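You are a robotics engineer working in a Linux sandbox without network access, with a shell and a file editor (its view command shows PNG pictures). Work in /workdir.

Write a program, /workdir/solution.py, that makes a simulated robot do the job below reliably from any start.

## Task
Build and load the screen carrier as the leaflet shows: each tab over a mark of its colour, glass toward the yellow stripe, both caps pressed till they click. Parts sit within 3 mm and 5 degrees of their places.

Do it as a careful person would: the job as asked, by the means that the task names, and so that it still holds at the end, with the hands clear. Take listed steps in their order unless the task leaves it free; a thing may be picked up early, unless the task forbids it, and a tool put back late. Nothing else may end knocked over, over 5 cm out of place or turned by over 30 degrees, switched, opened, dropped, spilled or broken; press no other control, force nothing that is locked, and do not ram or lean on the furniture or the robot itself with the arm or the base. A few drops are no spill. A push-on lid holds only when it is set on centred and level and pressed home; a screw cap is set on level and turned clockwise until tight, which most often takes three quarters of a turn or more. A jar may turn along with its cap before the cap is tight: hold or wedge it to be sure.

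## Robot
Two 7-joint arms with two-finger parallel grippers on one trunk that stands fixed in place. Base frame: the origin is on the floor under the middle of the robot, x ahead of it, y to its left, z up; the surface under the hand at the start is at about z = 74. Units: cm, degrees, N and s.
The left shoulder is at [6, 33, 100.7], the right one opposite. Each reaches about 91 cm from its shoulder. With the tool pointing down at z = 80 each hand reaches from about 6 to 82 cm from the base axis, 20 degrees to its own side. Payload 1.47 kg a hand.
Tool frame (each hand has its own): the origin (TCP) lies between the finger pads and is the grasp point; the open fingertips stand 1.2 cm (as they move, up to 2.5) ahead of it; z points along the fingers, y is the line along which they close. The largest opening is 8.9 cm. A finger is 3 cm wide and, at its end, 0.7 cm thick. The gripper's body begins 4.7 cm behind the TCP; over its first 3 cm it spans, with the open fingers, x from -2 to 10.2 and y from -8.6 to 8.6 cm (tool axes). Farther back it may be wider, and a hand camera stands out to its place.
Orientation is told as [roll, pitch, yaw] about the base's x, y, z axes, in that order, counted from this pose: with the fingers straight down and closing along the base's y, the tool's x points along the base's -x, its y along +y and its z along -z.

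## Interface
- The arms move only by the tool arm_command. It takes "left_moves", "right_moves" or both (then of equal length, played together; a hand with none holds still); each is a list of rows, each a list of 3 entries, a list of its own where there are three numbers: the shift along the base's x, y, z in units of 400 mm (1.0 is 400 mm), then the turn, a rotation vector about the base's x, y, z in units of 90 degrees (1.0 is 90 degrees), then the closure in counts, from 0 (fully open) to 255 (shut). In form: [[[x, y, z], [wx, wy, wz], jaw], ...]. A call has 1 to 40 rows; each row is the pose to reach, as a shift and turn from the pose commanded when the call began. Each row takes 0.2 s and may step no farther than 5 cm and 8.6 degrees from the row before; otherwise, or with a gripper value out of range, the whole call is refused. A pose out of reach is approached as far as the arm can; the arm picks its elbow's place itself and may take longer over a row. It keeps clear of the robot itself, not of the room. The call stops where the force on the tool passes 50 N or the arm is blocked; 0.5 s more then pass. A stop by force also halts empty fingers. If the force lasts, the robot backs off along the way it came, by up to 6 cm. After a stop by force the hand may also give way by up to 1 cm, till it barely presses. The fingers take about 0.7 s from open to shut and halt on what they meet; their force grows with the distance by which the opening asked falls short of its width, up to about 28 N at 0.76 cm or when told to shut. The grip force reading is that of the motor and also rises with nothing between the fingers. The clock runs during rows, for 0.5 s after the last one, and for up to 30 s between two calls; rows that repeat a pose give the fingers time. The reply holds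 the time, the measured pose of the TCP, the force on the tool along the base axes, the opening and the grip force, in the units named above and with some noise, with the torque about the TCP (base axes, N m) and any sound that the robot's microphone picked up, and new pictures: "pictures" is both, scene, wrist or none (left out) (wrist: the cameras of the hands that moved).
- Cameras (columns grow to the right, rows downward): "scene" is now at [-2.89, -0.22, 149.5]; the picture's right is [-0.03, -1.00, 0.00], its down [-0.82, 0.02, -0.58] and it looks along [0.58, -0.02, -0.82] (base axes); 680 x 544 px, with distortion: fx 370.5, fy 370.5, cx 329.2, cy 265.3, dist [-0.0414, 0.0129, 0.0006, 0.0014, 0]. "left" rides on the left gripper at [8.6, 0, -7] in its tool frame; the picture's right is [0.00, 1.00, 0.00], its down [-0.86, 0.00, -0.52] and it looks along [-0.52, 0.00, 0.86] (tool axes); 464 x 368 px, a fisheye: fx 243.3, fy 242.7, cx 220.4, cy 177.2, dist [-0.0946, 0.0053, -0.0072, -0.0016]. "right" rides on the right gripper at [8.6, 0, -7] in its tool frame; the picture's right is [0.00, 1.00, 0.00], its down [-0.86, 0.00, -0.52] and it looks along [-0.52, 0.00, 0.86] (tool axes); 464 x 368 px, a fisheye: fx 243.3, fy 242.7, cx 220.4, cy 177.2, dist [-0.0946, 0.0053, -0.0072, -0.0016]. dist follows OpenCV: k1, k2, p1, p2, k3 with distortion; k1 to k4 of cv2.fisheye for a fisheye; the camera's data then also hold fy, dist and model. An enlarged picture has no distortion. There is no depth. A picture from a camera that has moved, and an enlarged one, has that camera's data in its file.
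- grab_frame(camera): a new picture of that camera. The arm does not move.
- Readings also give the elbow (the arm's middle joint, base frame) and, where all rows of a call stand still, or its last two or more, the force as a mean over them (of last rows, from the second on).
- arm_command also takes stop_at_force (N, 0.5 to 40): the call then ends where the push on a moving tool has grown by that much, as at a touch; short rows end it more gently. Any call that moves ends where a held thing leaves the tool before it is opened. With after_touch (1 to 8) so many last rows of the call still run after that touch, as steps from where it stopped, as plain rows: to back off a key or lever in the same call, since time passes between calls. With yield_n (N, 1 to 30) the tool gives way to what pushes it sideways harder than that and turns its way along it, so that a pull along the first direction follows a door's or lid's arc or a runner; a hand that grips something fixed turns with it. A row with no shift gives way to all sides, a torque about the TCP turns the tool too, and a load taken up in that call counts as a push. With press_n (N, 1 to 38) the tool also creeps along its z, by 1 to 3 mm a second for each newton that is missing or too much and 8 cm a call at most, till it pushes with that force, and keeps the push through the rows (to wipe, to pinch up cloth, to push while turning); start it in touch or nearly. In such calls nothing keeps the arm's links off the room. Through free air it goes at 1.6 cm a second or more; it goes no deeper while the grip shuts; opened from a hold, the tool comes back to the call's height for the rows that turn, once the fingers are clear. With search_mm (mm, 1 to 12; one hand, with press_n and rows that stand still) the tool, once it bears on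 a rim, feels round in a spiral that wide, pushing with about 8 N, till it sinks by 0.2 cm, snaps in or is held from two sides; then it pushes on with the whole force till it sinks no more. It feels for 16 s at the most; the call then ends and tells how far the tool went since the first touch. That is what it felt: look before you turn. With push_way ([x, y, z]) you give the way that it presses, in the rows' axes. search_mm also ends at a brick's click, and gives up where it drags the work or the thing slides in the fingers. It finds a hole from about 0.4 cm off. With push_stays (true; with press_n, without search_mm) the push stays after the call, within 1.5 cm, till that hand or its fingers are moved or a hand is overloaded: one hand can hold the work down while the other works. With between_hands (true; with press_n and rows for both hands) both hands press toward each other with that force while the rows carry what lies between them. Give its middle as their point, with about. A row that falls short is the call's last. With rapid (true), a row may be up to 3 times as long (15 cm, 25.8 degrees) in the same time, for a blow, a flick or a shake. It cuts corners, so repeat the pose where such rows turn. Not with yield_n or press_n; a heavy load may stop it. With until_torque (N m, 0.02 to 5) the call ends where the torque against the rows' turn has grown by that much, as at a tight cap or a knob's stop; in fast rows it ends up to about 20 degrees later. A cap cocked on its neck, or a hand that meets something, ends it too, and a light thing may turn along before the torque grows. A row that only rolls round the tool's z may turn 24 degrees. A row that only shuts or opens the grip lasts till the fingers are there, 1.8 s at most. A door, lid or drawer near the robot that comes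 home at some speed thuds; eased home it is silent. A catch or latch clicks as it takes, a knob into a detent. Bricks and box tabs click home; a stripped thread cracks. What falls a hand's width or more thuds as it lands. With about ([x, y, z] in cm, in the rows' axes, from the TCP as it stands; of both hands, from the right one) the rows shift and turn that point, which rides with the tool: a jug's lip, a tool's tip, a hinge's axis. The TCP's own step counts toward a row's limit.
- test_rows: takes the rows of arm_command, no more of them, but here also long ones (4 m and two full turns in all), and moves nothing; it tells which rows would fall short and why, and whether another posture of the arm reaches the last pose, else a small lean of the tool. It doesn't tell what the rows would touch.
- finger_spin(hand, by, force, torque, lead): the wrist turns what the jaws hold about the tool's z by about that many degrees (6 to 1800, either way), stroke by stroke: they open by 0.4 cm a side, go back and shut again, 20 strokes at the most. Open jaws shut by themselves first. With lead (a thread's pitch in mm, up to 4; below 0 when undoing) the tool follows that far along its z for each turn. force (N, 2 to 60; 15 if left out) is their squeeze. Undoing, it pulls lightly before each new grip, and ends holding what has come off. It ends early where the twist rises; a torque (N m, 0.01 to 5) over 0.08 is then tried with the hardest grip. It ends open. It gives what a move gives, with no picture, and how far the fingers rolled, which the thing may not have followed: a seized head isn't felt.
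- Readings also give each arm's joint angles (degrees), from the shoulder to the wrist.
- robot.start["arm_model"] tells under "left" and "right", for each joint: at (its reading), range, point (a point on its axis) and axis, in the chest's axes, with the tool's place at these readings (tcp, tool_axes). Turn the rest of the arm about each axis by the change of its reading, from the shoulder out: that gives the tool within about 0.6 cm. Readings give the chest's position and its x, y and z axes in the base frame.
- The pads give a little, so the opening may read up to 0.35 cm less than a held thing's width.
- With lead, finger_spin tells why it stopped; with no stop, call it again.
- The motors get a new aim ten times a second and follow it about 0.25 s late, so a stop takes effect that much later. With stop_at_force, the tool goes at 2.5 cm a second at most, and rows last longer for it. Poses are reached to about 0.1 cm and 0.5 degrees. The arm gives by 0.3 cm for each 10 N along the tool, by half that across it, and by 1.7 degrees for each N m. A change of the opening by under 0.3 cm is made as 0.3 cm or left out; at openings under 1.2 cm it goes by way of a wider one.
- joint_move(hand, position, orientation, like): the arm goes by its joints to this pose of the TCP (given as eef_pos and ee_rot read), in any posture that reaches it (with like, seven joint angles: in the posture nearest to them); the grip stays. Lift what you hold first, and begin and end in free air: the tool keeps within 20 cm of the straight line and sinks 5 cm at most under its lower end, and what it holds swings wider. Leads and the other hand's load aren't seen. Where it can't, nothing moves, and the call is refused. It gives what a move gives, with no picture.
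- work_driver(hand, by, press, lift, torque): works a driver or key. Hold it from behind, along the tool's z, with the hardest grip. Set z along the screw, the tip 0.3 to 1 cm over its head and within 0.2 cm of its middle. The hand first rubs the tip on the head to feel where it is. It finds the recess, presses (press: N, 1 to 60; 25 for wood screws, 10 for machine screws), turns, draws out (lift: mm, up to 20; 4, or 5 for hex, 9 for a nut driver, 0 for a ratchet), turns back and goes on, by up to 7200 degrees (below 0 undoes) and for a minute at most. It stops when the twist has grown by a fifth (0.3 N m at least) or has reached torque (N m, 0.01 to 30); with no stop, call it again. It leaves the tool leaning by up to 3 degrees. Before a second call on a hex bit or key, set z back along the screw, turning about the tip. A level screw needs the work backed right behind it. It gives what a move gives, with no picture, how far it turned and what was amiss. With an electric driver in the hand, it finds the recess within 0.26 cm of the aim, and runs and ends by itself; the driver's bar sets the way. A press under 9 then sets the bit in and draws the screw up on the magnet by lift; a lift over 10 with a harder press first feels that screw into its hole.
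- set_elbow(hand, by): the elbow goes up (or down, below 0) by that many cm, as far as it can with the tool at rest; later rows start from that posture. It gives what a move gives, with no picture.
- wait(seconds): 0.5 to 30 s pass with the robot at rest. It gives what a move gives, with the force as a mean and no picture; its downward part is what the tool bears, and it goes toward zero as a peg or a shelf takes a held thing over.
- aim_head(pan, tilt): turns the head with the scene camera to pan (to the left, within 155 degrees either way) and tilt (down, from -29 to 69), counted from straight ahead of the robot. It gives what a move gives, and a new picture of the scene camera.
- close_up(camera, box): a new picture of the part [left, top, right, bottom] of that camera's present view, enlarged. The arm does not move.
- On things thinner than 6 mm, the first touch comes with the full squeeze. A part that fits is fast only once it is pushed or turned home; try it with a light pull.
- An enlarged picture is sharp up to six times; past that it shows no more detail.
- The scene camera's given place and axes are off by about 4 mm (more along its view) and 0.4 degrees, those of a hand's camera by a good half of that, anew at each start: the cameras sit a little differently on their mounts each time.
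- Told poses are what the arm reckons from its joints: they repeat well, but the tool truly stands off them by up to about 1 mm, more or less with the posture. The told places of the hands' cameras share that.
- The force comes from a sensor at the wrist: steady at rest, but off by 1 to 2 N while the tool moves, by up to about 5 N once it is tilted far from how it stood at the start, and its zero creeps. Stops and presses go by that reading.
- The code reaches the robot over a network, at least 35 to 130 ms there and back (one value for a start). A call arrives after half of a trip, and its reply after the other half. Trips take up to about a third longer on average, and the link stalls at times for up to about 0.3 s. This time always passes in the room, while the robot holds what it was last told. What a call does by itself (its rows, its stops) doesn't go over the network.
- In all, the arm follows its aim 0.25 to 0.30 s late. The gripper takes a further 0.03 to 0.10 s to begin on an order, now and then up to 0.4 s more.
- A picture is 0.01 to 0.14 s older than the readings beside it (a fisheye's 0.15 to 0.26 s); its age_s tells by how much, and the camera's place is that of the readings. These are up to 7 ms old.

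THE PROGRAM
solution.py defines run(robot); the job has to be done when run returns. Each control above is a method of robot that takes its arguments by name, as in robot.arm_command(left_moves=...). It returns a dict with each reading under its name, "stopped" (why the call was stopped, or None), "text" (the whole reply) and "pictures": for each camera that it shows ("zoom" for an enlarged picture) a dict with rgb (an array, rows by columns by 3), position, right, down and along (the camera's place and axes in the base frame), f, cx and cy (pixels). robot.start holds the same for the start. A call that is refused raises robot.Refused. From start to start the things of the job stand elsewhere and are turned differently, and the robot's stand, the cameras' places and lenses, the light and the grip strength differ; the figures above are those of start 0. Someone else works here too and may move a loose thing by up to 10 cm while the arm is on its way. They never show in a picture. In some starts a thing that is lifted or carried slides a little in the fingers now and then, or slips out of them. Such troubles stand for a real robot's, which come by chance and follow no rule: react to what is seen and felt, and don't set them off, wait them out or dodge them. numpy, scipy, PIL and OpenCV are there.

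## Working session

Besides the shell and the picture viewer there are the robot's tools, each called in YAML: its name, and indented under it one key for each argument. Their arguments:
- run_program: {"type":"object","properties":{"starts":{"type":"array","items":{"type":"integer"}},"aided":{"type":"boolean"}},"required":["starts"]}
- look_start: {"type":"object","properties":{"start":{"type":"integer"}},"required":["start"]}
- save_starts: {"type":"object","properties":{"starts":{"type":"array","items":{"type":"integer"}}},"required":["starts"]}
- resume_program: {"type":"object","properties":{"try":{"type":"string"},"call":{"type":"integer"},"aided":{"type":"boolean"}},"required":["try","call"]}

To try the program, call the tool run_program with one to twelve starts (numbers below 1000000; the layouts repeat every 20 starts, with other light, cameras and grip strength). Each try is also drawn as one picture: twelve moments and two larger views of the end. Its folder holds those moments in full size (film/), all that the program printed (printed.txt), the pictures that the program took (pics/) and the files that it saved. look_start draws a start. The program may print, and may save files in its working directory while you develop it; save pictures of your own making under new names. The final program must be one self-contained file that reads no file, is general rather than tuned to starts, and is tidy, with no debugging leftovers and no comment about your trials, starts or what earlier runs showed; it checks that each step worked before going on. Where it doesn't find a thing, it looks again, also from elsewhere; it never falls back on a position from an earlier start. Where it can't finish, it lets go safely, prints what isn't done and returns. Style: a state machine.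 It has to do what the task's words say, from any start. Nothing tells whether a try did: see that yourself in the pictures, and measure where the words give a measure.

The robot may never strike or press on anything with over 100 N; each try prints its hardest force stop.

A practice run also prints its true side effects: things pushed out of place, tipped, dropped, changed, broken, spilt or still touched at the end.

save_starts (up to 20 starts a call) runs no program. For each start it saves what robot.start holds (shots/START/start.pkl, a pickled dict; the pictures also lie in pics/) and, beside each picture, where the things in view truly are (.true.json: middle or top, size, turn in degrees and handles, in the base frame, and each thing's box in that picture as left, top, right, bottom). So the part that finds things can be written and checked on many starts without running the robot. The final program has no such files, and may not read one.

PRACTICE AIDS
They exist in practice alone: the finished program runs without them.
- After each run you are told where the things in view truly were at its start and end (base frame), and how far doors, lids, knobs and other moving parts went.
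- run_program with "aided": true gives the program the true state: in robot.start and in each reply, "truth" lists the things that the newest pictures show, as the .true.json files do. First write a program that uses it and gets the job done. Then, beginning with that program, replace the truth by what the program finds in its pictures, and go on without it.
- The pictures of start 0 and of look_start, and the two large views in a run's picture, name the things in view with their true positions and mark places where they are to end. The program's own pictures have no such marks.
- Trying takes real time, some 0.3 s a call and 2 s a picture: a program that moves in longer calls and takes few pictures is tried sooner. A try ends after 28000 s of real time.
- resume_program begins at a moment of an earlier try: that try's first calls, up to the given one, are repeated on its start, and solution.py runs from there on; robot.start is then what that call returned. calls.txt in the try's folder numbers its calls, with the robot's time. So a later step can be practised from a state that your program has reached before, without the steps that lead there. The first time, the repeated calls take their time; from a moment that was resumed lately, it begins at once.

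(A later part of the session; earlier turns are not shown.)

```bash
cd /workdir && cat src/c_parts.py
```

```text
# ---------------------------------------------------------------- the things

SLOTS = np.linspace(-7.2, 7.2, 7)
SLOT_COLOURS = ["green"] * 3 + ["purple"] * 2 + ["red"] * 2
TAB_PLACES = {"green": 5.6, "purple": 3.0, "red": -5.0}
TAB_HEIGHTS = {"green": 1.3, "purple": 1.5, "red": 1.7}
HOLDER_SLOTS = np.linspace(-8.7, 8.7, 7)
PIN_SPACING = 9.4
GROOVE = 8.6
LEAFLET_LEAN = frame(pitch=35.0)
BASE_SIZE = np.array([22.8, 21.0, 1.6])


def box(x, y, low, high, length, width):
    return np.array([x - length / 2, y - width / 2, low]), np.array([x + length / 2, y + width / 2, high])


def grips(offsets, tilts):
    return list(itertools.product(offsets, (0, 180), tilts))


@dataclass(eq=False)
class Kind:
    """The looks of a kind of part and the ways to handle it."""
    name: str
    size: tuple             # length, width and height of its body
    rest: float             # height of its top over the table, where it waits
    patches: list           # for searching by colour
    edges: np.ndarray       # for fitting
    extras: list = field(default_factory=list)      # boxes of what stands out from the body
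    depth: float = 0.0      # how far the fingers reach down past its top
    openings: tuple = ()    # of the fingers, to take it and to let it go
    entry: float = 0.0      # how far it slides into its seat
    grips: list = field(default_factory=list)       # offset along it, yaw and tilt of the hand
    turns: tuple = (0,)     # about its upright axis, that leave it the same
    least: float = 0.6      # score from which a search takes it for found

    @property
    def is_screen(self):
        return self in SCREENS.values()

    @property
    def headings(self):
        """Those that a search has to try."""
        return [0] if self is CAP else range(0, 360 // len(self.turns), 2)

    @property
    def boxes(self):
        length, width, height = self.size
        return [box(0, 0, -height, 0, length, width), *self.extras]


def base_kind():
    length, width, height = BASE_SIZE
    marks = [(colour, u, TAB_PLACES[colour]) for u, colour in zip(SLOTS, SLOT_COLOURS)]
    patches = [patch(colour, 1.0, u + np.array([-0.4, 0.4]), v + np.array([-1.1, 1.1]), height)
               for colour, u, v in marks]
    patches.append(patch("yellow", 2.0, -10.77, np.linspace(-7, 7, 6), height))
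    edges = [outline(rectangle(u, v, height, 1.6, 3.2), colour, wall=False) for colour, u, v in marks]
    edges.append(edge((-10.28, -7.2, height), (-10.28, 7.2, height), "yellow", wall=False))
    edges.append(outline(rectangle(0, 0, height, length, width), "dark", spacing=0.7))
    return Kind("base", (length, width, 0.0), 0.0, patches, np.vstack(edges),
                [box(0, 0, 0, height, length, width)])


def panel_kind():
    mouths = [(-10.1, -8.7), *((u - 0.455, u + 0.455) for u in SLOTS), (8.7, 10.1)]
    edges = [edge((-10.6, -0.55, 0), (10.6, -0.55, 0), "blue"),
             edge((10.6, -0.5, 0), (10.6, 0.25, 0), "blue", spacing=0.15),
             edge((-10.6, 0.25, 0), (-10.6, -0.5, 0), "blue", spacing=0.15)]
    for low, high in mouths:
        edges += [edge((low, -0.08, 0), (low, 0.28, 0), "blue", wall=False),
                  edge((high, 0.28, 0), (high, -0.08, 0), "blue", wall=False)]
    for (_, low), (high, _) in zip(mouths, mouths[1:]):
        edges.append(edge((high, 0.55, -0.45), (low, 0.55, -0.45), "blue"))
    ribs = np.linspace(-8.4, 8.4, 8)
    patches = [patch("blue", 2.0, np.linspace(-10.3, 10.3, 12), -0.3, (0.0, -2.0, -4.5)),
               patch("blue", 1.0, ribs, 0.3, 0.0),
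               patch("blue", -1.0, (-11.3, 11.3), -0.2, 0.0),
               patch("blue", -1.0, ribs, (-1.1, 1.1), 0.0)]
    return Kind("side panel", (21.2, 1.1, 6.6), 7.1, patches, np.vstack(edges), depth=3.2,
                openings=(2.3, 2.1), entry=1.1, grips=grips((0.0, -2.5, 2.5), (0, 10, 20, 30)))


def rail_kind():
    edges = [outline(rectangle(0, 0, 0, 20.0, 0.8), "orange"),
             edge((10, -0.3, 0), (10, 0.3, 0), "orange", spacing=0.1),
             edge((-10, 0.3, 0), (-10, -0.3, 0), "orange", spacing=0.1)]
    along = np.linspace(-9.6, 9.6, 10)
    patches = [patch("orange", 2.0, along, 0.0, (0.0, -1.0, -2.0)),
               patch("orange", -1.0, (-10.6, 10.6), 0.0, 0.0),
               patch("orange", -1.0, along, (-0.9, 0.9), 0.0)]
    return Kind("cross rail", (20.0, 0.8, 3.5), 4.0, patches, np.vstack(edges),
                [box(0, 0, 0, 2.1, 0.9, 0.9)], depth=2.2, openings=(2.2, 1.7), entry=1.4,
                grips=grips((1.0, 3.5, 5.5), (0, 10, 20, 30)), turns=(0, 180), least=0.55)


def screen_kind(colour):
    place, top = TAB_PLACES[colour], TAB_HEIGHTS[colour]
    corners = np.array([(place - 1.1, 0.19, 0.1), (place - 1.1, 0.19, top),
                        (place + 1.1, 0.19, top), (place + 1.1, 0.19, 0.1)])
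    edges = []
    for start, end, outward in zip(corners, corners[1:], [(-1, 0, 0), (0, 0, 1), (1, 0, 0)]):
        edges.append(edge(start, end, colour, wall=False, spacing=0.2))
        edges[-1][:, 6:9] = outward
    patches = [patch(colour, 2.0, place + np.array([-0.7, 0.0, 0.7]), 0.2, (0.3, top - 0.4)),
               patch(colour, -1.0, place + np.array([-1.6, 1.6]), 0.2, (0.3, top - 0.4))]
    clear_of_tab = [(offset, yaw, tilt) for offset, yaw, tilt in grips((-0.2, -2.0, 2.0), (0, 10, 20))
                    if min(abs(offset - lean * direction(yaw)[0] - place) for lean in (0, tilt / 19)) > 2.95]
    return Kind(f"{colour} screen", (16.4, 0.3, 7.4), 8.0, patches, np.vstack(edges),
                [box(place, 0.19, 0, top, 2.2, 0.1)], depth=1.7, openings=(1.5, 0.95), entry=5.5,
                grips=clear_of_tab)


def bar_kind():
    edges = [outline(rectangle(0, 0, 0, 22.0, 2.4), "any"),
             edge((11, -1, 0), (11, 1, 0), "any", spacing=0.2),
             edge((-11, 1, 0), (-11, -1, 0), "any", spacing=0.2)]
    edges += [outline(circle(x, 0, 0, 0.515)[::-1], "any", wall=False) for x in (-PIN_SPACING, PIN_SPACING)]
    along = np.linspace(-10.5, 10.5, 8)
    patches = [patch("grey", 3.0, along, (-0.7, 0.7), 0.0),
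               patch("table", 1.0, along, (-2.4, 2.4), -0.5),
               patch("grey", -1.0, along, (-2.0, 2.0), -0.5),
               patch("grey", -0.7, (-11.8, 11.8), (-0.5, 0.5), -0.5)]
    return Kind("keeper bar", (22.0, 2.4, 1.0), 1.0, patches, np.vstack(edges), depth=0.88,
                openings=(4.0, 3.1), entry=2.1, grips=grips((-3.0,), (0, 10, 20, 30)), turns=(0, 180), least=0.75)


def cap_kind():
    def ring(tint, weight, radius, z):
        return tint, weight / 8, np.array(circle(0, 0, z, radius, 8))

    patches = [ring("white", 2.0, 0.6, 0.0), ring("white", -1.0, 1.6, 0.0), ring("table", 1.0, 2.4, -0.8)]
    return Kind("cap", (2.2, 2.2, 1.7), 1.7, patches, outline(circle(0, 0, 0, 1.05, 16), "light", wall=False),
                depth=1.55, openings=(4.0, 3.2), entry=1.1, grips=grips((0.0,), (0, 15, 30, 40)), turns=range(0, 360, 15), least=0.88)


def holder_kind():
    """The screens' holder, with x along the screens. Its patches are those of a full one."""
    along = np.linspace(-7.5, 7.5, 5)
    patches = [patch("dark", 3.0, along, HOLDER_SLOTS, 7.8),
               patch("table", -1.0, (-8.6, 8.6), np.linspace(-10.3, 10.3, 5), 2.2),
               patch("table", -1.0, along, (-10.3, 10.3), 2.2),
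               patch("dark", -1.0, (-9.4, 9.4), HOLDER_SLOTS, 7.8),
               patch("dark", -1.0, along, (-10.2, 10.2), 7.8),
               patch("table", 1.0, (-10.0, 10.0), np.linspace(-10, 10, 5), 0.0),
               patch("table", 1.0, along, (-11.8, 11.8), 0.0)]
    for colour, place in TAB_PLACES.items():
        tabs = [side * place + x for side in (-1, 1) for x in (-0.8, 0.8)]
        patches += [patch(colour, 5.0, tabs, HOLDER_SLOTS, 8.8),
                    patch(colour, -5.0, tabs, HOLDER_SLOTS + 1.45, 8.8)]
    return Kind("screen holder", (18.0, 21.5, 0.0), 0.0, patches,
                outline(rectangle(0, 0, 2.2, 18.0, 21.5), "any", spacing=0.7), [box(0, 0, 0, 2.2, 18.0, 21.5)])


def leaflet_kind():
    """The leaflet's board, told by the two large drawings at its foot. It leans back."""
    paper = (-18.0, -14.2, -5.8, -2.0, 2.0, 5.0, 15.5, 18.0)
    patches = [patch("dark", 2.0, 0.0, (-12.5, -11.0, -9.0, -7.5, 9.0, 10.5), (2.2, 4.0, 6.0)),
               patch("dark", -2.0, 0.0, paper, (2.2, 4.0, 6.0)),
               patch("table", -2.0, 0.0, paper, (0.6, 4.0, 6.0)),
               patch("table", 1.0, 0.0, paper, -1.5)]
    patches = [(tint, weight, carry(LEAFLET_LEAN, points).round(2)) for tint, weight, points in patches]
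    return Kind("leaflet", (0.0, 42.0, 0.0), 0.0, patches, np.zeros((0, 13)), [box(5.0, 0, 0, 33.0, 10.0, 42.0)])


BASE, HOLDER, LEAFLET = base_kind(), holder_kind(), leaflet_kind()
PANEL, RAIL, BAR, CAP = panel_kind(), rail_kind(), bar_kind(), cap_kind()
SCREENS = {colour: screen_kind(colour) for colour in TAB_PLACES}


@dataclass(eq=False)
class Part:
    """A part and its pose: in the robot's frame while it is loose, else in that of what bears it."""
    kind: Kind
    pose: np.ndarray


def boxes_of(parts, pose=np.eye(4)):
    return [(pose @ part.pose, *each) for part in parts for each in part.kind.boxes]


def edges_of(parts):
    return np.vstack([moved_edges(part.kind.edges, part.pose) for part in parts])


def patches_of(parts):
    return [(tint, weight, carry(part.pose, points).round(2))
            for part in parts for tint, weight, points in part.kind.patches]


def screens_in_holder(picture, holder):
    """Reads each slot's colour and which way its screen faces from the tabs."""
    screens = []
    for slot, turn, kind in itertools.product(HOLDER_SLOTS, (0, 180), SCREENS.values()):
        pose = frame(0.0, slot, kind.rest, turn)
        tint, _, points = kind.patches[0]
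        share = lookup(picture.tint(tint), picture.project(carry(holder @ pose, points))[None]).mean()
        screens.append((share, Part(kind, pose)))
    best = [max(screens[k:k + 6], key=lambda pair: pair[0]) for k in range(0, len(screens), 6)]
    return [part for share, part in best if share > 0.25]


def leaflet_steps():
    """The parts in the leaflet's order, each with its pose in the finished carrier."""
    return ([Part(PANEL, frame(0, 8.35, 7.13, 180)), Part(PANEL, frame(0, -8.35, 7.13))]
            + [Part(RAIL, frame(u, 0, 9.3, 90)) for u in (PIN_SPACING, -PIN_SPACING)]
            + [Part(SCREENS[colour], frame(u, 0, 9.0, 90))
               for u, colour in zip(SLOTS[::-1], SLOT_COLOURS[::-1])]
            + [Part(BAR, frame(0, 0, 10.3))]
            + [Part(CAP, frame(u, 0, 12.0)) for u in (PIN_SPACING, -PIN_SPACING)])
```

```bash
cd /workdir && cat src/d_arm.py
```

```text
# ---------------------------------------------------------------- arms

SHOULDERS = {"left": np.array([6.0, 33.0, 100.7]), "right": np.array([6.0, -33.0, 100.7])}
UPPER_ARM, FOREARM, FOREARM_BEND = 29.77, 35.11, np.radians(12.75)
WRIST_BACK, WRIST_ASIDE = 24.7, 7.6
STRETCH = 64.2
IMPOSSIBLE = 100.0
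FULL_OPENING = 8.89
FINGERTIP = 2.5
CLEAR_HEIGHT = TABLE + 12.6


def posture(hand, tools):
    """With the elbow up: shoulder-to-wrist distance, wrist bend, and wrist roll (0 to 360)."""
    def dot(a, b):
        return np.sum(a * b, axis=-1, keepdims=True)

    reach, along, across = tools[..., :3, 3] - SHOULDERS[hand], tools[..., :3, 2], tools[..., :3, 0]
    forearm = unit(reach * (1, 1, 0))
    for _ in range(4):
        aside = unit(forearm - along * dot(forearm, along))
        span = reach - WRIST_BACK * along - WRIST_ASIDE * aside
        stretch = np.sqrt(dot(span, span))
        cosine = (stretch ** 2 + FOREARM ** 2 - UPPER_ARM ** 2) / (2 * stretch * FOREARM)
        slope = np.arcsin(span[..., 2:] / stretch) - np.arccos(np.clip(cosine, -1, 1)) - FOREARM_BEND
        forearm = np.cos(slope) * unit(span * (1, 1, 0)) + np.sin(slope) * (0, 0, 1)
    bend = np.degrees(np.arccos(np.clip(dot(forearm, along), -1, 1)))
    roll = np.degrees(np.arctan2(dot(np.cross(aside, across), along), -dot(aside, across))) % 360.0
    return stretch[..., 0], bend[..., 0], roll[..., 0]


def strain(hand, tools):
    """How awkward tool poses are for the arm; IMPOSSIBLE or more if it can't take them."""
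    stretch, bend, roll = posture(hand, tools)
    room = np.minimum(roll, 360.0 - roll)
    beyond = np.maximum(0.0, np.max([stretch - STRETCH, (18.0 - bend) / 5, (12.0 - room) / 5], axis=0))
    return (np.maximum(0.0, stretch - 63.0) + np.maximum(0.0, 30.0 - bend) / 6
            + (np.maximum(0.0, 45.0 - room) / 18) ** 2 + IMPOSSIBLE * (beyond + (beyond > 0)))


def within_reach(hand, tool, limit=STRETCH):
    """The pose, drawn level toward the shoulder until the arm reaches it."""
    for _ in range(8):
        excess = posture(hand, tool)[0] - limit
        if excess <= 0:
            break
        tool = shifted(tool, unit((SHOULDERS[hand] - tool[:3, 3]) * (1, 1, 0)) * (excess + 0.02))
    return tool


def gripper_boxes(opening):
    """What the gripper hides from its own camera, as boxes in the tool's frame."""
    half, tip = opening / 2, np.interp(opening, (2.4, 6.8, FULL_OPENING), (FINGERTIP, 1.9, 1.2))
    boxes = [box(0.0, 0.0, -8.0, -4.6, 8.8, 13.0)]
    for side in (-1, 1):
        boxes += [box(0.0, side * (half + 0.8), tip - 4.3, tip + 0.25, 3.5, 1.75),
                  box(0.0, side * (0.8 * half + 1.5), -5.0, tip - 3.6, 4.0, 0.4 * half + 2.8),
                  box(0.0, side * 5.0, -5.0, -3.3, 4.0, 7.2)]
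    return boxes


class Arm:
    """One arm with its gripper and camera. It keeps track of the pose that was last commanded."""

    def __init__(self, link, hand):
        self.link, self.hand = link, hand
        self.jaw = 0
        self.aim = self.pose
        self.camera_correction = np.eye(4)

    def look(self):
        data = self.link.call("grab_frame", camera=self.hand)["pictures"][self.hand]
        return Picture(data, self.camera_correction).behind([(self.pose, *each) for each in gripper_boxes(self.opening)])

    def reading(self, name):
        return self.link.readings[f"{self.hand}_{name}"]

    @property
    def pose(self):
        roll, pitch, yaw = self.reading("ee_rot")
        return frame(*self.reading("eef_pos"), yaw, pitch, roll) @ DOWN

    @property
    def opening(self):
        return self.reading("opening")

    @property
    def force(self):
        return np.array(self.reading("wrist_force"))

    def unwound(self, tool, roll):
        """The pose's six numbers, with the yaw counted the way that the wrist can turn."""
        numbers = unframe(tool @ DOWN)
        guide = bearing(tool[:3, 3] - SHOULDERS[self.hand]) + roll
        numbers[3] = guide + wrap(numbers[3] - guide)
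        return numbers

    def steps(self, waypoints, pace):
        last_joint = self.reading("joint angles")[6]
        here = self.unwound(self.aim, 180 + (last_joint if self.hand == "left" else -last_joint))
        poses = []
        for tool in waypoints:
            there = unframe(tool @ DOWN)
            there[3] = here[3] + wrap(there[3] - here[3])
            if abs(there[3] - here[3]) > 3.0:
                there = self.unwound(tool, posture(self.hand, tool)[2])
            change = there - here
            count = int(max(1, np.ceil(np.linalg.norm(change[:3]) / pace),
                            np.ceil(np.abs(change[3:]).sum() / 8.0)))
            poses += [frame(*(here + change * k / count)) @ DOWN for k in range(1, count + 1)]
            here = there
        return poses

    def play(self, poses, **options):
        """Sends the poses as rows. Returns why the arm stopped, or None."""
        while poses:
            rows = []
            for tool in poses[:40]:
                turn = Rotation.from_matrix(tool[:3, :3] @ self.aim[:3, :3].T).as_rotvec(degrees=True)
                if np.linalg.norm(turn) > 170.0:
                    break
                shift = tool[:3, 3] - self.aim[:3, 3]
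                rows.append([(shift / 40.0).tolist(), (turn / 90.0).tolist(), self.jaw])
            way, poses = [self.aim, *poses[:len(rows)]], poses[len(rows):]
            stopped = self.link.call("arm_command", **{f"{self.hand}_moves": rows}, **options)["stopped"]
            self.aim = way[-1]
            if stopped and "row's line" in stopped:
                start, end = min(zip(way, way[1:]), key=lambda row: self.error(row[1])[0])
                line = unit((end - start)[:3, 3])
                self.aim = shifted(end, line * ((self.pose - end)[:3, 3] @ line))
            elif stopped or "press_n" in options:
                self.aim = self.pose
            if stopped and "left the tool" in stopped:
                raise Dropped
            if stopped:
                return stopped
        return None

    def set_jaw(self, opening):
        self.jaw = int(round(255 * (1 - min(opening, FULL_OPENING) / FULL_OPENING)))

    def grip(self, opening, by=(0.0, 0.0, 0.0)):
        """Sets the opening (0 squeezes), with a small shift of the tool if asked."""
        self.set_jaw(opening)
        self.play([shifted(self.aim, by)] * 2)

    def move(self, *waypoints, pace=3.0, rest=1, **options):
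        poses = self.steps(waypoints, pace)
        return self.play(poses + poses[-1:] * rest, **options)

    def feel(self, *waypoints, force, pace=0.5):
        """Moves slowly through the poses. Tells whether it met that force on the way."""
        return self.move(*waypoints, pace=pace, rest=0, stop_at_force=force) is not None

    def error(self, tool):
        """Distance and angle from the measured pose to this one."""
        turn = Rotation.from_matrix(tool[:3, :3] @ self.pose[:3, :3].T).magnitude()
        return np.linalg.norm(tool[:3, 3] - self.pose[:3, 3]), np.degrees(turn)

    def settle(self, tool):
        """Trims the pose in free air. Moves go by steps of 0.1 cm and 0.5 degrees, so less is left."""
        shift = (tool - self.pose)[:3, 3]
        turn = Rotation.from_matrix(tool[:3, :3] @ self.pose[:3, :3].T).as_rotvec(degrees=True)
        shift, turn = shift * (np.abs(shift) > 0.07), turn * (np.abs(turn) > 0.35)
        if shift.any() or turn.any():
            trimmed = shifted(self.aim, shift)
            trimmed[:3, :3] = Rotation.from_rotvec(turn, degrees=True).as_matrix() @ trimmed[:3, :3]
            self.move(trimmed, rest=0)
        self.aim = tool

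    def travel(self, tool, hang=FINGERTIP, opening=None):
        """Goes up, over everything on the table and down to the pose.

        hang is how far the fingers or their load reach below the tool point.
        """
        if opening is not None:
            self.set_jaw(opening)
        height = CLEAR_HEIGHT + hang
        for attempt in range(3):
            apart, angle = self.error(tool)
            if distance(tool, self.pose) < 1.5 and angle < 5.0:
                way = [tool]
            else:
                way = [raised(end, max(0.0, height - end[2, 3])) for end in (self.aim, tool)] + [tool]
                way = [within_reach(self.hand, way[0]), within_reach(self.hand, way[1]), tool]
            poses = self.steps(way, 3.0)
            poses = [within_reach(self.hand, pose, STRETCH + 0.3) if pose[2, 3] > height - 0.01 else pose
                     for pose in poses]
            stopped = self.play(poses + poses[-1:] * 2)
            apart, angle = self.error(tool)
            if apart < 0.3 and angle < 0.8:
                return
            self.aim = self.pose
            if stopped and attempt and "force" not in stopped:
                self.unwind(within_reach(self.hand, raised(tool, max(0.0, height + 5 - tool[2, 3]))))
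        raise Trouble(f"the {self.hand} arm does not get to where it is needed")

    def unwind(self, tool):
        """Takes a fresh posture at this pose, going by the joints."""
        self.move(within_reach(self.hand, raised(self.aim, max(0.0, tool[2, 3] - self.aim[2, 3]))))
        x, y, z, yaw, pitch, roll = unframe(tool @ DOWN).tolist()
        side = 1.0 if self.hand == "left" else -1.0
        _, bend, wrist = posture(self.hand, tool)
        like = [-side * bearing(tool[:3, 3] - SHOULDERS[self.hand]), 20.0, 0.0, 100.0, 0.0, bend,
                side * (wrist - 180.0)]
        try:
            self.link.call("joint_move", hand=self.hand, position=[x, y, z],
                           orientation=[roll, pitch, yaw], like=[float(v) for v in like])
        except self.link.robot.Refused:
            pass
        self.aim = self.pose

    def park(self, hang=FINGERTIP):
        side = np.sign(SHOULDERS[self.hand][1])
        place = frame(36.0, 57.0 * side, 102.0, 180.0 + 40.0 * side) @ DOWN
        if distance(self.pose, place) > 1.0:
            self.travel(place, hang)


class Link:
    """The connection to the robot, with its newest readings and the sounds that it has heard."""

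    def __init__(self, robot):
        self.robot = robot
        self.readings = dict(robot.start)
        self.sounds = []

    def call(self, control, **arguments):
        reply = getattr(self.robot, control)(**arguments)
        self.readings.update(reply)
        self.sounds += re.findall(r"\w+", " ".join(re.findall(r"heard:(.*)", reply["text"])))
        return reply
```

```bash
cd /workdir && cat src/e_plan.py
```

```text
# ---------------------------------------------------------------- choosing grips

HOVER = 0.8
LONGEST_DRAG = 4.2
HOOK_OPENING = 6.8


def grip_pose(offset, depth, yaw, tilt):
    """The tool's pose in a part's frame, with the fingers' lowest corner that deep."""
    tips = frame(offset, 0.0, 1.5 * np.sin(np.radians(tilt)) - depth, yaw, tilt)
    return tips @ frame(z=FINGERTIP) @ DOWN


def hand_points(opening):
    """Points on the fingers, the gripper's body and its camera, in the tool's frame."""
    half = opening / 2
    rings = [((-1.5, 1.5), (half, half + 0.7), 2.5), ((-1.5, 1.5), (half + 1.4,), 1.6),
             ((-1.5, 1.5), (half + 2.6,), -1.8), ((-2.0, 2.0), (7.5,), -4.0),
             ((-3.5, 4.0), (0.0, 6.0), -7.0), ((-4.5,), (0.0, 5.0), -13.0), ((8.0, 11.5), (0.0, 3.0), -5.0)]
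    return np.array([(x, side * y, z) for xs, ys, z in rings for x in xs for y in ys for side in (-1, 1)])


def crowding(tools, opening, obstacles):
    """For each tool pose, how far the hand would get into the margin round the obstacles."""
    points = np.einsum("...ij,nj->...ni", tools[..., :3, :3], hand_points(opening)) + tools[..., None, :3, 3]
    worst = np.zeros(tools.shape[:-2])
    for pose, low, high in obstacles:
        local = carry(inverse(pose), points)
        worst = np.maximum(worst, 0.8 + np.minimum(local - low, high - local).min(-1).max(-1))
    return worst


@dataclass
class Plan:
    cost: float
    hand: str
    grip: np.ndarray        # the tool in the frame of the part where it waits
    seat_grip: np.ndarray   # the tool in the frame of the part's seat
    depth: float


def plan_transfer(kind, source, target, obstacles=()):
    """The easiest way to take a part from one pose to the other without changing the grip."""
    holds = np.array([grip_pose(offset, kind.depth, yaw, tilt) for offset, yaw, tilt in kind.grips])
    holds = np.array([frame(yaw=turn) for turn in kind.turns])[:, None] @ holds
    awkward = np.array([0.035 * tilt + 0.2 * abs(offset) + 0.3 * (offset * np.cos(np.radians(yaw)) > 0)
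                        for offset, yaw, tilt in kind.grips])
    taking, setting = source @ holds, target @ holds
    crowded = 4 * crowding(taking, kind.openings[0], obstacles) ** 2
    plans = []
    for hand in SHOULDERS:
        take = crowded + np.maximum(strain(hand, taking), strain(hand, raised(taking, 2.0)))
        put = np.maximum(strain(hand, setting), strain(hand, raised(setting, kind.entry + HOVER)))
        if kind is BAR:
            put[1:] = np.inf    # the fingers must come down on the side that has no tall tabs
        across = SHOULDERS[hand][1] * (source - target)[1, 3] < 0
        costs = take.min(axis=0) + put.min(axis=0) + awkward + 0.4 * across
        best = costs.argmin()
        plans.append(Plan(costs[best], hand, holds[take[:, best].argmin(), best],
                          holds[put[:, best].argmin(), best], kind.depth))
    return min(plans, key=lambda plan: plan.cost)


def plan_kind(sources, targets, obstacles=()):
    """Shares parts of one kind out among their seats. Returns (part, seat, plan) for each."""
    plans = [[plan_transfer(source.kind, source.pose, target.pose, obstacles) for source in sources]
             for target in targets]
    pairs = zip(*linear_sum_assignment([[plan.cost for plan in row] for row in plans]))
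    return [(sources[j], targets[i], plans[i][j]) for i, j in pairs]


def cost_of_job(base, loose, steps):
    total = 0.0
    for kind in {part.kind for part in loose}:
        seats = [Part(kind, base @ step.pose) for step in steps if step.kind is kind]
        total += sum(plan.cost for *_, plan in plan_kind([part for part in loose if part.kind is kind], seats))
    return total


def plan_slide(picture, base, loose, steps):
    """The shift of the base toward the robot that makes the job easiest; it may be none."""
    def cost(shift):
        return cost_of_job(shifted(base, shift + (0.7, 0.0, 0.0)), loose, steps)

    options = [(cost(np.zeros(3)), np.zeros(3))]
    for lean in (-20, -10, 0, 10, 20):
        way = -direction(heading(far_edge(base)) + lean)
        for length in range(room_to_slide(picture, base, way), 2, -2):
            effort = 3.0 + 0.25 * length + abs(lean) / 30
            if effort < min(total for total, _ in options):
                options.append((effort + cost(length * way), length * way))
    return min(options, key=lambda option: option[0])[1]


def plan_hook(base, slide, obstacles):
    """The hand and its poses for drawing the base along by its far edge."""
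    edge, way = far_edge(base), unit(slide)
    along = -np.linalg.norm((edge - base)[:3, 3]) * (way @ edge[:3, 1]) / abs(way @ edge[:3, 0])
    corner = edge @ frame(1.3, np.clip(along, -5.0, 5.0), 0.35)
    tilts = np.arange(15, 46, 5)
    hooks = np.array([[shifted(corner, way * length) @ frame(yaw=180.0, pitch=tilt) @ DOWN @ frame(1.5, 0.0, -1.9)
                       for tilt in tilts] for length in np.linspace(0.0, np.linalg.norm(slide) + 0.9, 7)])
    crowded = 4 * crowding(hooks, HOOK_OPENING, obstacles) ** 2
    costs = {hand: strain(hand, hooks) + crowded + 0.03 * tilts for hand in SHOULDERS}
    hand = min(costs, key=lambda hand: costs[hand].min(axis=1).sum())
    return hand, [row[best] for row, best in zip(hooks, costs[hand].argmin(axis=1))]


def plan_drag(holder, screens):
    """The shift of the holder that brings its farthest screen within reach; it may be none."""
    def excess(lift):
        return max(min(posture(hand, raised(screen.pose @ grip_pose(offset, screen.kind.depth, yaw, 0), lift))[0]
                       for hand in SHOULDERS for offset, yaw, _ in screen.kind.grips) for screen in screens) - STRETCH

    length = min(LONGEST_DRAG, excess(9.2) + 1.0) * (excess(2.0) > -0.8)
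    return -np.sign(holder[0, 1]) * holder[:3, 1] * length


def plan_drag_grip(screens):
    """The nearest screen, and a deep grip on its middle."""
    screen = min(screens, key=lambda screen: screen.pose[0, 3])
    offset = min((offset for offset, _, _ in screen.kind.grips), key=abs)
    holds = [grip_pose(offset, 3.5, yaw, 0) for yaw in (0, 180)]
    plans = [Plan(strain(hand, screen.pose @ hold), hand, hold, hold, 3.5) for hand in SHOULDERS for hold in holds]
    return screen, min(plans, key=lambda plan: plan.cost)


def far_edge(base):
    """The middle of the base's far edge, as a pose whose x points away from the robot."""
    turn = 90 * round(-heading(base) / 90)
    return base @ frame(yaw=turn) @ frame(BASE_SIZE[turn // 90 % 2] / 2)


def room_to_slide(picture, base, way):
    """How far the base can slide this way before it meets something or the table's edge."""
    length, width, _ = BASE_SIZE
    rim = carry(base, outline(rectangle(0, 0, 0, length + 0.6, width + 0.6), "any", spacing=1.0)[:, :3])
    for step in range(1, 25):
        points = rim + step * way
        outside = np.any(np.abs(carry(inverse(base), points)[:, :2]) > BASE_SIZE[:2] / 2 + 1.2, axis=1)
        outside &= (points - base[:3, 3]) @ way > 0
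        if np.sum(lookup(picture.tint("table"), picture.project(points)[None])[0, outside] < 0.3) > 1:
            return step - 1
    return 24


def rail_way(seat, front, back):
    """A rail's way onto two panels whose tops stand off their places by so much along it.

    Its front notch takes one panel and pushes it over, till the other notch is above the second.
    """
    height, spacing = RAIL.size[2], 2 * GROOVE

    def pose(shift, front_lift, back_lift):
        pitch = np.degrees((back_lift - front_lift) / spacing)
        return seat @ frame(shift, 0.0, (front_lift + back_lift) / 2 - height, pitch=pitch) @ frame(z=height)

    return [pose(0.85 * front, 2.0, 3.0), pose(0.85 * front, 0.75, 1.75), pose(0.8 * back, 0.75, 1.75),
            pose(0.8 * back, 0.75, 0.75), pose(0.0, 0.7, 0.7), seat]
```

```bash
cd /workdir && cat src/f_bench.py
```

```text
# ---------------------------------------------------------------- what is where

LEVEL = (0.5, 0.5, 0.0, 3.0, 0.0, 0.0)
TABLE_MIDDLE, TABLE_REACH = np.array([62.0, 0.0, TABLE]), (38.0, 68.0)
SURE = 0.5


def look_for(picture, patches, edges, guess, reach, turns, freedom=LEVEL, cell=0.2):
    """Searches round the guess by colour, then fits the edges. Returns None if they don't agree."""
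    for _, pose in search(picture, patches, guess[:3, 3], reach, heading(guess) + np.array(turns), cell):
        sight = fit(picture, edges, pose, freedom, 3 * cell)
        if sight.support > SURE:
            return sight
    return None


class Bench:
    """What is known of the things on the table, and how pictures bring it up to date."""

    def __init__(self):
        self.todo, self.built, self.loose = leaflet_steps(), [], []
        self.base = self.holder = self.leaflet = None
        self.vacant = []    # parts that a closer look did not bear out

    def carrier(self):
        return [Part(BASE, np.eye(4)), *self.built]

    def screens(self):
        return [part for part in self.loose if part.kind.is_screen]

    def missing(self, kind):
        return sum(step.kind is kind for step in self.todo) - sum(part.kind is kind for part in self.loose)

    def obstacles(self):
        standing = [Part(kind, pose) for kind, pose in ((HOLDER, self.holder), (LEAFLET, self.leaflet))
                    if pose is not None]
        return boxes_of(self.carrier(), self.base) + boxes_of(standing)

    def forget(self, part):
        self.loose.remove(part)
        self.vacant.append(part)

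    def find_base(self, picture, guess, reach, turns, cell=0.4):
        frame_parts = [part for part in self.carrier() if part.kind in (BASE, PANEL, RAIL)]
        rigid = frame_parts if len(frame_parts) > 3 else frame_parts[:1]
        for _, pose in search(picture, patches_of(frame_parts), guess[:3, 3], reach,
                              heading(guess) + np.array(turns), cell, least=0.2):
            return self.follow_base(picture, pose)
        return False

    def follow_base(self, picture, guess):
        """Refines the carrier's pose from a picture that shows it close to the guess."""
        rigid = [part for part in self.carrier() if part.kind in (BASE, PANEL, RAIL)]
        if not any(part.kind is RAIL for part in rigid):
            rigid = rigid[:1]   # panels lean till a rail holds them
        sight = fit(picture.behind(boxes_of(self.built, guess)), edges_of(rigid), guess, LEVEL, 0.5)
        if sight.support > SURE:
            self.base = sight.pose
        return sight.support > SURE

    def place_holder(self, pose):
        for screen in self.screens():
            screen.pose = pose @ inverse(self.holder) @ screen.pose
        self.holder = pose

    def stock(self):
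        return [Part(screen.kind, inverse(self.holder) @ screen.pose) for screen in self.screens()]

    def find_holder(self, picture):
        rim = [each for each in HOLDER.patches if each[0] == "table"]
        patches = HOLDER.patches if self.holder is None else rim + patches_of(self.stock())
        for _, pose in search(picture, patches, TABLE_MIDDLE, TABLE_REACH, np.arange(0, 360, 2), 0.3, 4, (8, 8), 0.1):
            if distance(pose, self.base) > 16:
                self.holder = pose
                self.loose = [part for part in self.loose if not part.kind.is_screen]
                self.loose += [Part(part.kind, pose @ part.pose) for part in screens_in_holder(picture, pose)]
                return

    def take_stock(self, picture):
        """Looks for those things whose places are not known."""
        picture = picture.behind(boxes_of(self.built, self.base))
        if self.leaflet is None:
            for _, pose in search(picture, LEAFLET.patches, (self.base[0, 3] + 28, 0.0, TABLE), (16, 30),
                                  np.arange(-30, 31, 2), 0.4, least=0.55):
                self.leaflet = pose @ frame(x=-1.5) @ LEAFLET_LEAN
        if any(self.missing(kind) for kind in SCREENS.values()):
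            self.find_holder(picture)
        for kind in filter(self.missing, (PANEL, RAIL, BAR, CAP)):
            for _, pose in search(picture, kind.patches, TABLE_MIDDLE + (0, 0, kind.rest), TABLE_REACH, kind.headings,
                                  min(0.3, kind.size[0] / 11), 6, (kind.size[0], 2.5), kind.least):
                known = [part.pose for part in self.loose + self.vacant if part.kind is kind]
                if self.missing(kind) > 0 and all(distance(pose, each) > 2.0 for each in known):
                    self.loose.append(Part(kind, pose))

    def follow_part(self, picture, part):
        """Refines a loose part's pose from close by. Tells whether it is still there."""
        kind = part.kind
        turns, leeway = ([0], 0.0) if kind is CAP else (range(-6, 7), 2.0)
        sight = look_for(picture, kind.patches, kind.edges, part.pose, 1.8, turns, (0.5, 0.5, 0, leeway, 0, 0), 0.1)
        if sight:
            part.pose = sight.pose
        return sight is not None

    def follow_screen(self, picture, screen):
        """Refines the poses of the holder and of a screen in it.

        Returns how far the screen's top leans off its slot, or None if they are not there.
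        """
        stock = self.stock()
        turns = np.arange(-3, 4) if len(stock) > 3 else np.zeros(1)
        for _, pose in search(picture, patches_of(stock), self.holder[:3, 3], 1.4, heading(self.holder) + turns, 0.1):
            holder = fit(picture.behind(boxes_of(stock, pose)), edges_of([Part(HOLDER, np.eye(4)), *stock]), pose, LEVEL, 0.6)
            if holder.support > SURE:
                self.place_holder(holder.pose)
                tab = fit(picture, screen.kind.edges, screen.pose, (0.3, 0.6, 0, 0, 0, 0), 0.7)
                if tab.support > SURE:
                    along, across, _ = (inverse(screen.pose) @ tab.pose)[:3, 3]
                    screen.pose = screen.pose @ frame(x=along)
                    return 0.85 * across * screen.pose[:3, 1]
        return None

    def see_panel(self, picture, seat):
        """The best fit of a panel that stands in its groove and may lean."""
        return max((fit(picture, PANEL.edges, self.base @ seat.pose @ frame(y=lean), (0.15, 0.3, 0, 0.3, 0, 0), 0.25)
                    for lean in (0.0, 0.3, 0.6)), key=lambda sight: sight.support * sight.matches.expected)

    def way_in(self, picture, seat):
        """The poses by which a part goes from above its seat into it, as the picture shows the carrier."""
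        kind, target = seat.kind, self.base @ seat.pose
        if kind is RAIL:
            front, back = ((self.see_panel(picture, panel).pose - self.base @ panel.pose)[:3, 3] @ target[:3, 0]
                           for panel in sorted(self.built[:2], key=lambda panel: -panel.pose[1, 3]))
            return rail_way(target, front, back)
        if kind in (BAR, CAP):
            hidden = picture.behind(boxes_of(self.built, self.base))
            far, near = (fit(hidden, RAIL.edges, self.base @ rail.pose, (0.1, 0.1, 0, 0.3, 0, 0), 0.3).pose[:3, 3]
                         for rail in self.built[2:4])
            place = (far + near) / 2 + (far - near) * seat.pose[0, 3] / (2 * PIN_SPACING)
            target = frame(*place[:2], target[2, 3], bearing(far - near))
        return [raised(target, kind.entry + HOVER), target]
```

```bash
cd /workdir && cat src/g_job.py
```

```text
# ---------------------------------------------------------------- the job

VIEW_HEIGHT = TABLE + 15.2
NUDGES = [(0.0, 0.0), (0.0, 0.0), (0.2, 0.0), (-0.2, 0.0), (0.0, 0.2), (0.0, -0.2), (0.4, 0.0), (-0.4, 0.0)]


class Job:
    """The state machine. Each state is a method that returns the state to go on with."""

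    def __init__(self, robot):
        self.link = Link(robot)
        self.arms = {hand: Arm(self.link, hand) for hand in SHOULDERS}
        self.bench = Bench()
        self.scene_correction = np.eye(4)
        self.arm = self.part = self.seat = self.plan = self.lean = self.held = self.way = None
        self.slide = self.drag = np.zeros(3)
        self.failures = Counter()

    def run(self):
        state = self.find_base
        while state:
            try:
                state = state()
            except Dropped:
                state = self.recover
            except (Trouble, self.link.robot.Refused) as trouble:
                state = self.give_up(trouble)

    def again(self, state, reason, limit=4):
        """Goes back to a state, unless the same thing has gone wrong too often in this step."""
        self.failures[reason] += 1
        if self.failures[reason] > limit:
            raise Trouble(reason)
        return state

    def use(self, hand):
        for arm in self.arms.values():
            if arm.hand != hand:
                arm.park()
        self.arm = self.arms[hand]

    # ------------------------------------------------------------ looking over the table

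    def overview(self):
        """An enlarged picture of the table from the head, with both arms out of the way."""
        for arm in self.arms.values():
            arm.park(self.hang() if arm is self.arm else FINGERTIP)
        view = Picture(self.link.call("aim_head", pan=0.0, tilt=48.0)["pictures"]["scene"])
        corners = view.project([(30, 62, TABLE), (30, -62, TABLE), (105, 0, TABLE + 6)])
        (left, top), (right, bottom) = np.clip([corners.min(0), corners.max(0)], 0, view.rgb.shape[1::-1])
        cuts = np.linspace(left + 4, right - 4, 4)
        boxes = [[int(start - 4), int(top), int(end + 4), int(bottom)] for start, end in zip(cuts, cuts[1:])]
        picture = stitched([self.link.call("close_up", camera="scene", box=each)["pictures"]["zoom"] for each in boxes])
        picture.pose = picture.pose @ self.scene_correction
        return picture

    def views(self):
        """Pictures of the table: from the head, then from each hand at several places."""
        yield self.overview()
        if self.held is None:
            for hand, shoulder in SHOULDERS.items():
                self.use(hand)
                for x, y in ((70, 0.9), (62, 1.5), (45, 1.2), (45, 0.3), (66, 0.2)):
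                    place = np.array([x, y * shoulder[1], TABLE + 24])
                    tool = frame(*place, bearing(place - shoulder) + 180, 20.0) @ DOWN
                    self.arm.travel(within_reach(hand, tool), opening=FULL_OPENING)
                    yield self.arm.look()

    def find_base(self):
        for picture in self.views():
            if self.bench.find_base(picture, frame(*TABLE_MIDDLE), (30, 45), range(0, 360, 3)):
                return self.calibrate if not self.bench.built and self.held is None else self.align
        raise Trouble("the base is not to be seen")

    def calibrate(self):
        """Each hand sees the base from three sides, which tells how the cameras sit on their mounts."""
        bench = self.bench
        for hand, shoulder in SHOULDERS.items():
            self.use(hand)
            sights = []
            for roll in (90, 180, 270):
                tool = frame(*bench.base[:2, 3], VIEW_HEIGHT, bearing(bench.base[:3, 3] - shoulder) + roll)
                self.arm.travel(within_reach(hand, tool @ frame(x=3.0) @ DOWN, 63.0), opening=FULL_OPENING)
                sights.append(look_for(self.arm.look(), BASE.patches, BASE.edges, bench.base, 3.0, range(-4, 5),
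                                       (0.5, 0.5, 0.3, 2.0, 0.5, 0.5)))
            solution = all(sights) and hand_eye([sight.matches for sight in sights], levelled(sights[-1].pose, TABLE))
            if not solution:
                return self.again(self.find_base, "the hands do not see the base where it should be")
            bench.base, correction = solution
            self.arm.camera_correction = self.arm.camera_correction @ correction
        return self.arrange

    def arrange(self):
        """Lines the head's camera up with the hands, and decides whether the base must come nearer."""
        bench, picture = self.bench, self.overview()
        seen = look_for(picture, BASE.patches, BASE.edges, bench.base, 2.5, range(-3, 4), cell=0.3)
        if not seen:
            return self.again(self.find_base, "the head does not see the base where it should be")
        correction = inverse(picture.pose) @ bench.base @ inverse(seen.pose) @ picture.pose
        self.scene_correction, picture.pose = self.scene_correction @ correction, picture.pose @ correction
        bench.take_stock(picture)
        self.drag = plan_drag(bench.holder, bench.screens()) if bench.screens() else np.zeros(3)
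        parts = [Part(part.kind, shifted(part.pose, self.drag * part.kind.is_screen)) for part in bench.loose]
        self.slide = plan_slide(picture, bench.base, parts, bench.todo)
        return self.slide_base if self.slide.any() else self.choose

    def slide_base(self):
        """Hooks the base's far edge with both fingers and draws it nearer."""
        bench = self.bench
        hand, hooks = plan_hook(bench.base, self.slide, bench.obstacles()[1:])
        self.use(hand)
        arm, goal = self.arm, shifted(bench.base, self.slide)
        arm.travel(within_reach(hand, raised(hooks[0], 3.0)), opening=HOOK_OPENING)
        if not arm.feel(hooks[0], force=5.0):
            for hook in hooks[1:]:
                risen = arm.pose[2, 3] - arm.aim[2, 3]
                if arm.feel(raised(hook, -min(risen, 0.8)), force=20.0):
                    break
        arm.move(shifted(arm.pose, (0.8, 0.0, 0.3)), within_reach(hand, shifted(arm.pose, (0.8, 0.0, 3.0))))
        arm.travel(self.view_from(frame(*goal[:3, 3], heading(arm.aim @ DOWN)) @ DOWN), opening=FULL_OPENING)
        if not bench.find_base(arm.look(), goal, 12.0, range(-20, 21, 2)):
            return self.again(self.find_base, "the base is lost from sight")
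        if distance(bench.base, goal) > 2.0:
            return self.again(self.arrange, "the base does not come nearer")
        return self.choose

    def survey(self):
        """Looks for the parts that the next step needs."""
        kind = self.bench.todo[0].kind
        for picture in self.views():
            self.bench.take_stock(picture)
            if self.bench.missing(kind) <= 0:
                return self.choose
        self.bench.vacant.clear()
        return self.again(self.survey, f"a {kind.name} is not to be seen", 1)

    # ------------------------------------------------------------ taking a part

    def choose(self):
        """Picks the part, the hand and the grip for the leaflet's next step."""
        bench = self.bench
        if not bench.todo:
            return self.finish
        self.seat, kind = bench.todo[0], bench.todo[0].kind
        if self.drag.any():
            self.part, self.plan = plan_drag_grip(bench.screens())
        elif bench.missing(kind) > 0:
            return self.survey
        else:
            parts = [part for part in bench.loose if part.kind is kind]
            seats = [Part(kind, bench.base @ step.pose) for step in bench.todo if step.kind is kind]
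            self.part, _, self.plan = plan_kind(parts, seats, bench.obstacles() if kind in (BAR, CAP) else ())[0]
        if self.plan.cost >= IMPOSSIBLE:
            raise Trouble(f"a {kind.name} is out of reach")
        self.use(self.plan.hand)
        return self.find_screen if self.part.kind.is_screen else self.find_part

    def view_from(self, tool):
        return within_reach(self.arm.hand, raised(tool, max(0.0, VIEW_HEIGHT - tool[2, 3])))

    def find_part(self):
        self.arm.travel(self.view_from(self.part.pose @ self.plan.grip), opening=FULL_OPENING)
        self.lean = np.zeros(3)
        if self.bench.follow_part(self.arm.look(), self.part):
            return self.grasp
        self.bench.forget(self.part)
        return self.again(self.survey, f"the {self.part.kind.name} is not where it was seen", 6)

    def find_screen(self):
        """A screen is seen from beside its plane, where its tab shows its face."""
        tool = self.part.pose @ self.plan.grip
        aside = tool[:3, 1] * np.sign(tool[:3, 1] @ (SHOULDERS[self.arm.hand] - tool[:3, 3]))
        self.arm.travel(self.view_from(shifted(tool, 6 * aside - 3 * tool[:3, 0])), opening=self.part.kind.openings[0])
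        self.lean = self.bench.follow_screen(self.arm.look(), self.part)
        if self.lean is not None:
            return self.grasp
        self.bench.find_holder(self.overview())
        return self.again(self.choose, f"the {self.part.kind.name} is not where it was seen")

    def grasp(self):
        arm, kind = self.arm, self.part.kind
        tool = self.part.pose @ self.plan.grip
        above = within_reach(arm.hand, raised(shifted(tool, self.lean), self.plan.depth + 1.0))
        arm.grip(kind.openings[0])
        arm.travel(above)
        arm.settle(above)
        blocked = arm.feel(shifted(tool, self.lean), force=6.0)
        if not blocked:
            arm.grip(0.0, by=-self.lean)
        if blocked or abs(arm.opening - kind.size[1] + 0.04) > 0.2:
            arm.grip(kind.openings[0])
            arm.move(above)
            return self.again(self.choose, f"the fingers miss the {kind.name}")
        if self.drag.any():
            return self.drag_holder
        x, _, z, _, pitch, _ = unframe(inverse(arm.pose) @ tool)
        self.held = frame(x, 0.0, z, pitch=pitch) @ inverse(self.plan.seat_grip)
        arm.move(within_reach(arm.hand, raised(arm.aim, 2.0)), pace=0.7, rest=0)
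        return self.align

    def drag_holder(self):
        """Draws the holder nearer by its nearest screen, so that the farthest comes within reach."""
        arm, start = self.arm, self.arm.pose
        arm.feel(shifted(arm.aim, self.drag), force=14.0, pace=0.4)
        moved = (arm.pose - start)[:3, 3] * (1, 1, 0)
        arm.grip(self.part.kind.openings[0], by=(arm.pose - arm.aim)[:3, 3])
        arm.move(raised(arm.aim, 5.0), pace=1.0, rest=0)
        self.bench.place_holder(shifted(self.bench.holder, moved))
        self.drag = np.zeros(3)
        return self.choose

    # ------------------------------------------------------------ setting it in

    def hang(self):
        """How far the fingers or their load reach below the tool point."""
        if self.held is None:
            return FINGERTIP
        length, _, height = self.seat.kind.size
        corners = carry(self.arm.pose @ self.held, [(side * length / 2, 0, -height) for side in (-1, 1)])
        return max(FINGERTIP, self.arm.pose[2, 3] - corners[:, 2].min())

    def align(self):
        """Holds the part over its seat, and sees both in one picture."""
        arm, bench, kind = self.arm, self.bench, self.seat.kind
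        view = raised(bench.base @ self.seat.pose @ inverse(self.held), kind.entry + HOVER + 2.0 * (kind is CAP))
        if kind is BAR:
            view = shifted(view, 3.5 * view[:3, 1])
        arm.travel(within_reach(arm.hand, view), self.hang())
        if arm.opening < kind.size[1] - 0.2:
            raise Dropped
        picture = arm.look()
        load = fit(picture, kind.edges, arm.pose @ self.held, (0.3, 0.05, 0.3, 0.3, 2.0, 0.0), 0.3)
        if load.support > SURE and kind in (PANEL, BAR):
            self.held = inverse(arm.pose) @ load.pose
        picture = picture.behind(boxes_of([Part(kind, arm.pose @ self.held)]))
        if not bench.follow_base(picture, bench.base):
            return self.again(self.find_base, "the carrier is not where it was seen")
        self.way = bench.way_in(picture, self.seat)
        return self.insert

    def insert(self):
        arm, kind, target = self.arm, self.seat.kind, self.way[-1]
        reason = f"the {kind.name} does not go in"
        nudge = target[:3, :2] @ NUDGES[self.failures[reason]]
        above, *way, home = [shifted(pose, nudge) @ inverse(self.held) for pose in self.way]
        self.link.sounds.clear()
        arm.move(above, pace=1.5)
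        arm.settle(above)
        arm.feel(*way, raised(home, -0.3), force=10.0)
        self.short = (arm.pose - home)[2, 3]
        if self.short < 0.4:
            return self.press if kind is CAP else self.release
        arm.move(raised(arm.aim, (above - arm.aim)[2, 3]), pace=1.0)
        return self.again(self.align, reason, len(NUDGES) - 1)

    def press(self):
        """Pushes the cap down till it clicks."""
        arm = self.arm
        for _ in range(6):
            if "snap" in self.link.sounds or arm.force[2] > 38.0:
                break
            arm.move(raised(arm.aim, -0.5), pace=0.25, rest=0)
        if "snap" not in self.link.sounds:
            raise Trouble("a cap does not click")
        arm.move(raised(arm.aim, (self.way[-1] @ inverse(self.held) - arm.aim)[2, 3]), pace=0.5, rest=0)
        return self.release

    def release(self):
        arm, kind, u = self.arm, self.seat.kind, self.seat.pose[0, 3]
        beside_rail = kind.is_screen and abs(u) > SLOTS[-2] + 1.0
        away = -0.2 * np.sign(u) * beside_rail * self.bench.base[:3, 0]
        arm.grip(kind.openings[1], by=(arm.pose - arm.aim)[:3, 3] + away)
        self.held = None
        arm.move(within_reach(arm.hand, raised(arm.aim, kind.depth + 1.0)), pace=1.0, rest=0)
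        return self.check

    def check(self):
        """Sees from above that the part sits in its place."""
        arm, bench, kind = self.arm, self.bench, self.seat.kind
        arm.travel(self.view_from(raised(arm.aim, 3.0)))
        arm.grip(FULL_OPENING)
        picture = arm.look()
        bench.follow_base(picture.behind(boxes_of([self.seat], bench.base)), bench.base)
        if kind is PANEL:
            bench.see_panel(picture, self.seat)
        else:
            fit(picture, kind.edges, bench.base @ self.seat.pose, (0.3, 0.3, 0.2, 1.0, 1.0, 0.0), 0.3)
        bench.loose.remove(self.part)
        bench.todo.remove(self.seat)
        bench.built.append(self.seat)
        self.failures.clear()
        return self.choose

    # ------------------------------------------------------------ mishaps and the end

    def recover(self):
        """After a part has left the fingers, it is looked for again, first where it came from."""
        self.held = None
        self.arm.move(self.view_from(self.arm.aim))
        self.arm.look()
        self.overview()
        return self.again(self.choose, f"the {self.seat.kind.name} slips from the fingers")

    def give_up(self, trouble):
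        print(f"Stopped because {trouble}. Not done:", ", ".join(step.kind.name for step in self.bench.todo))

    def finish(self):
        for arm in self.arms.values():
            arm.park()
        print("The carrier is built and loaded.")


def run(robot):
    Job(robot).run()
```

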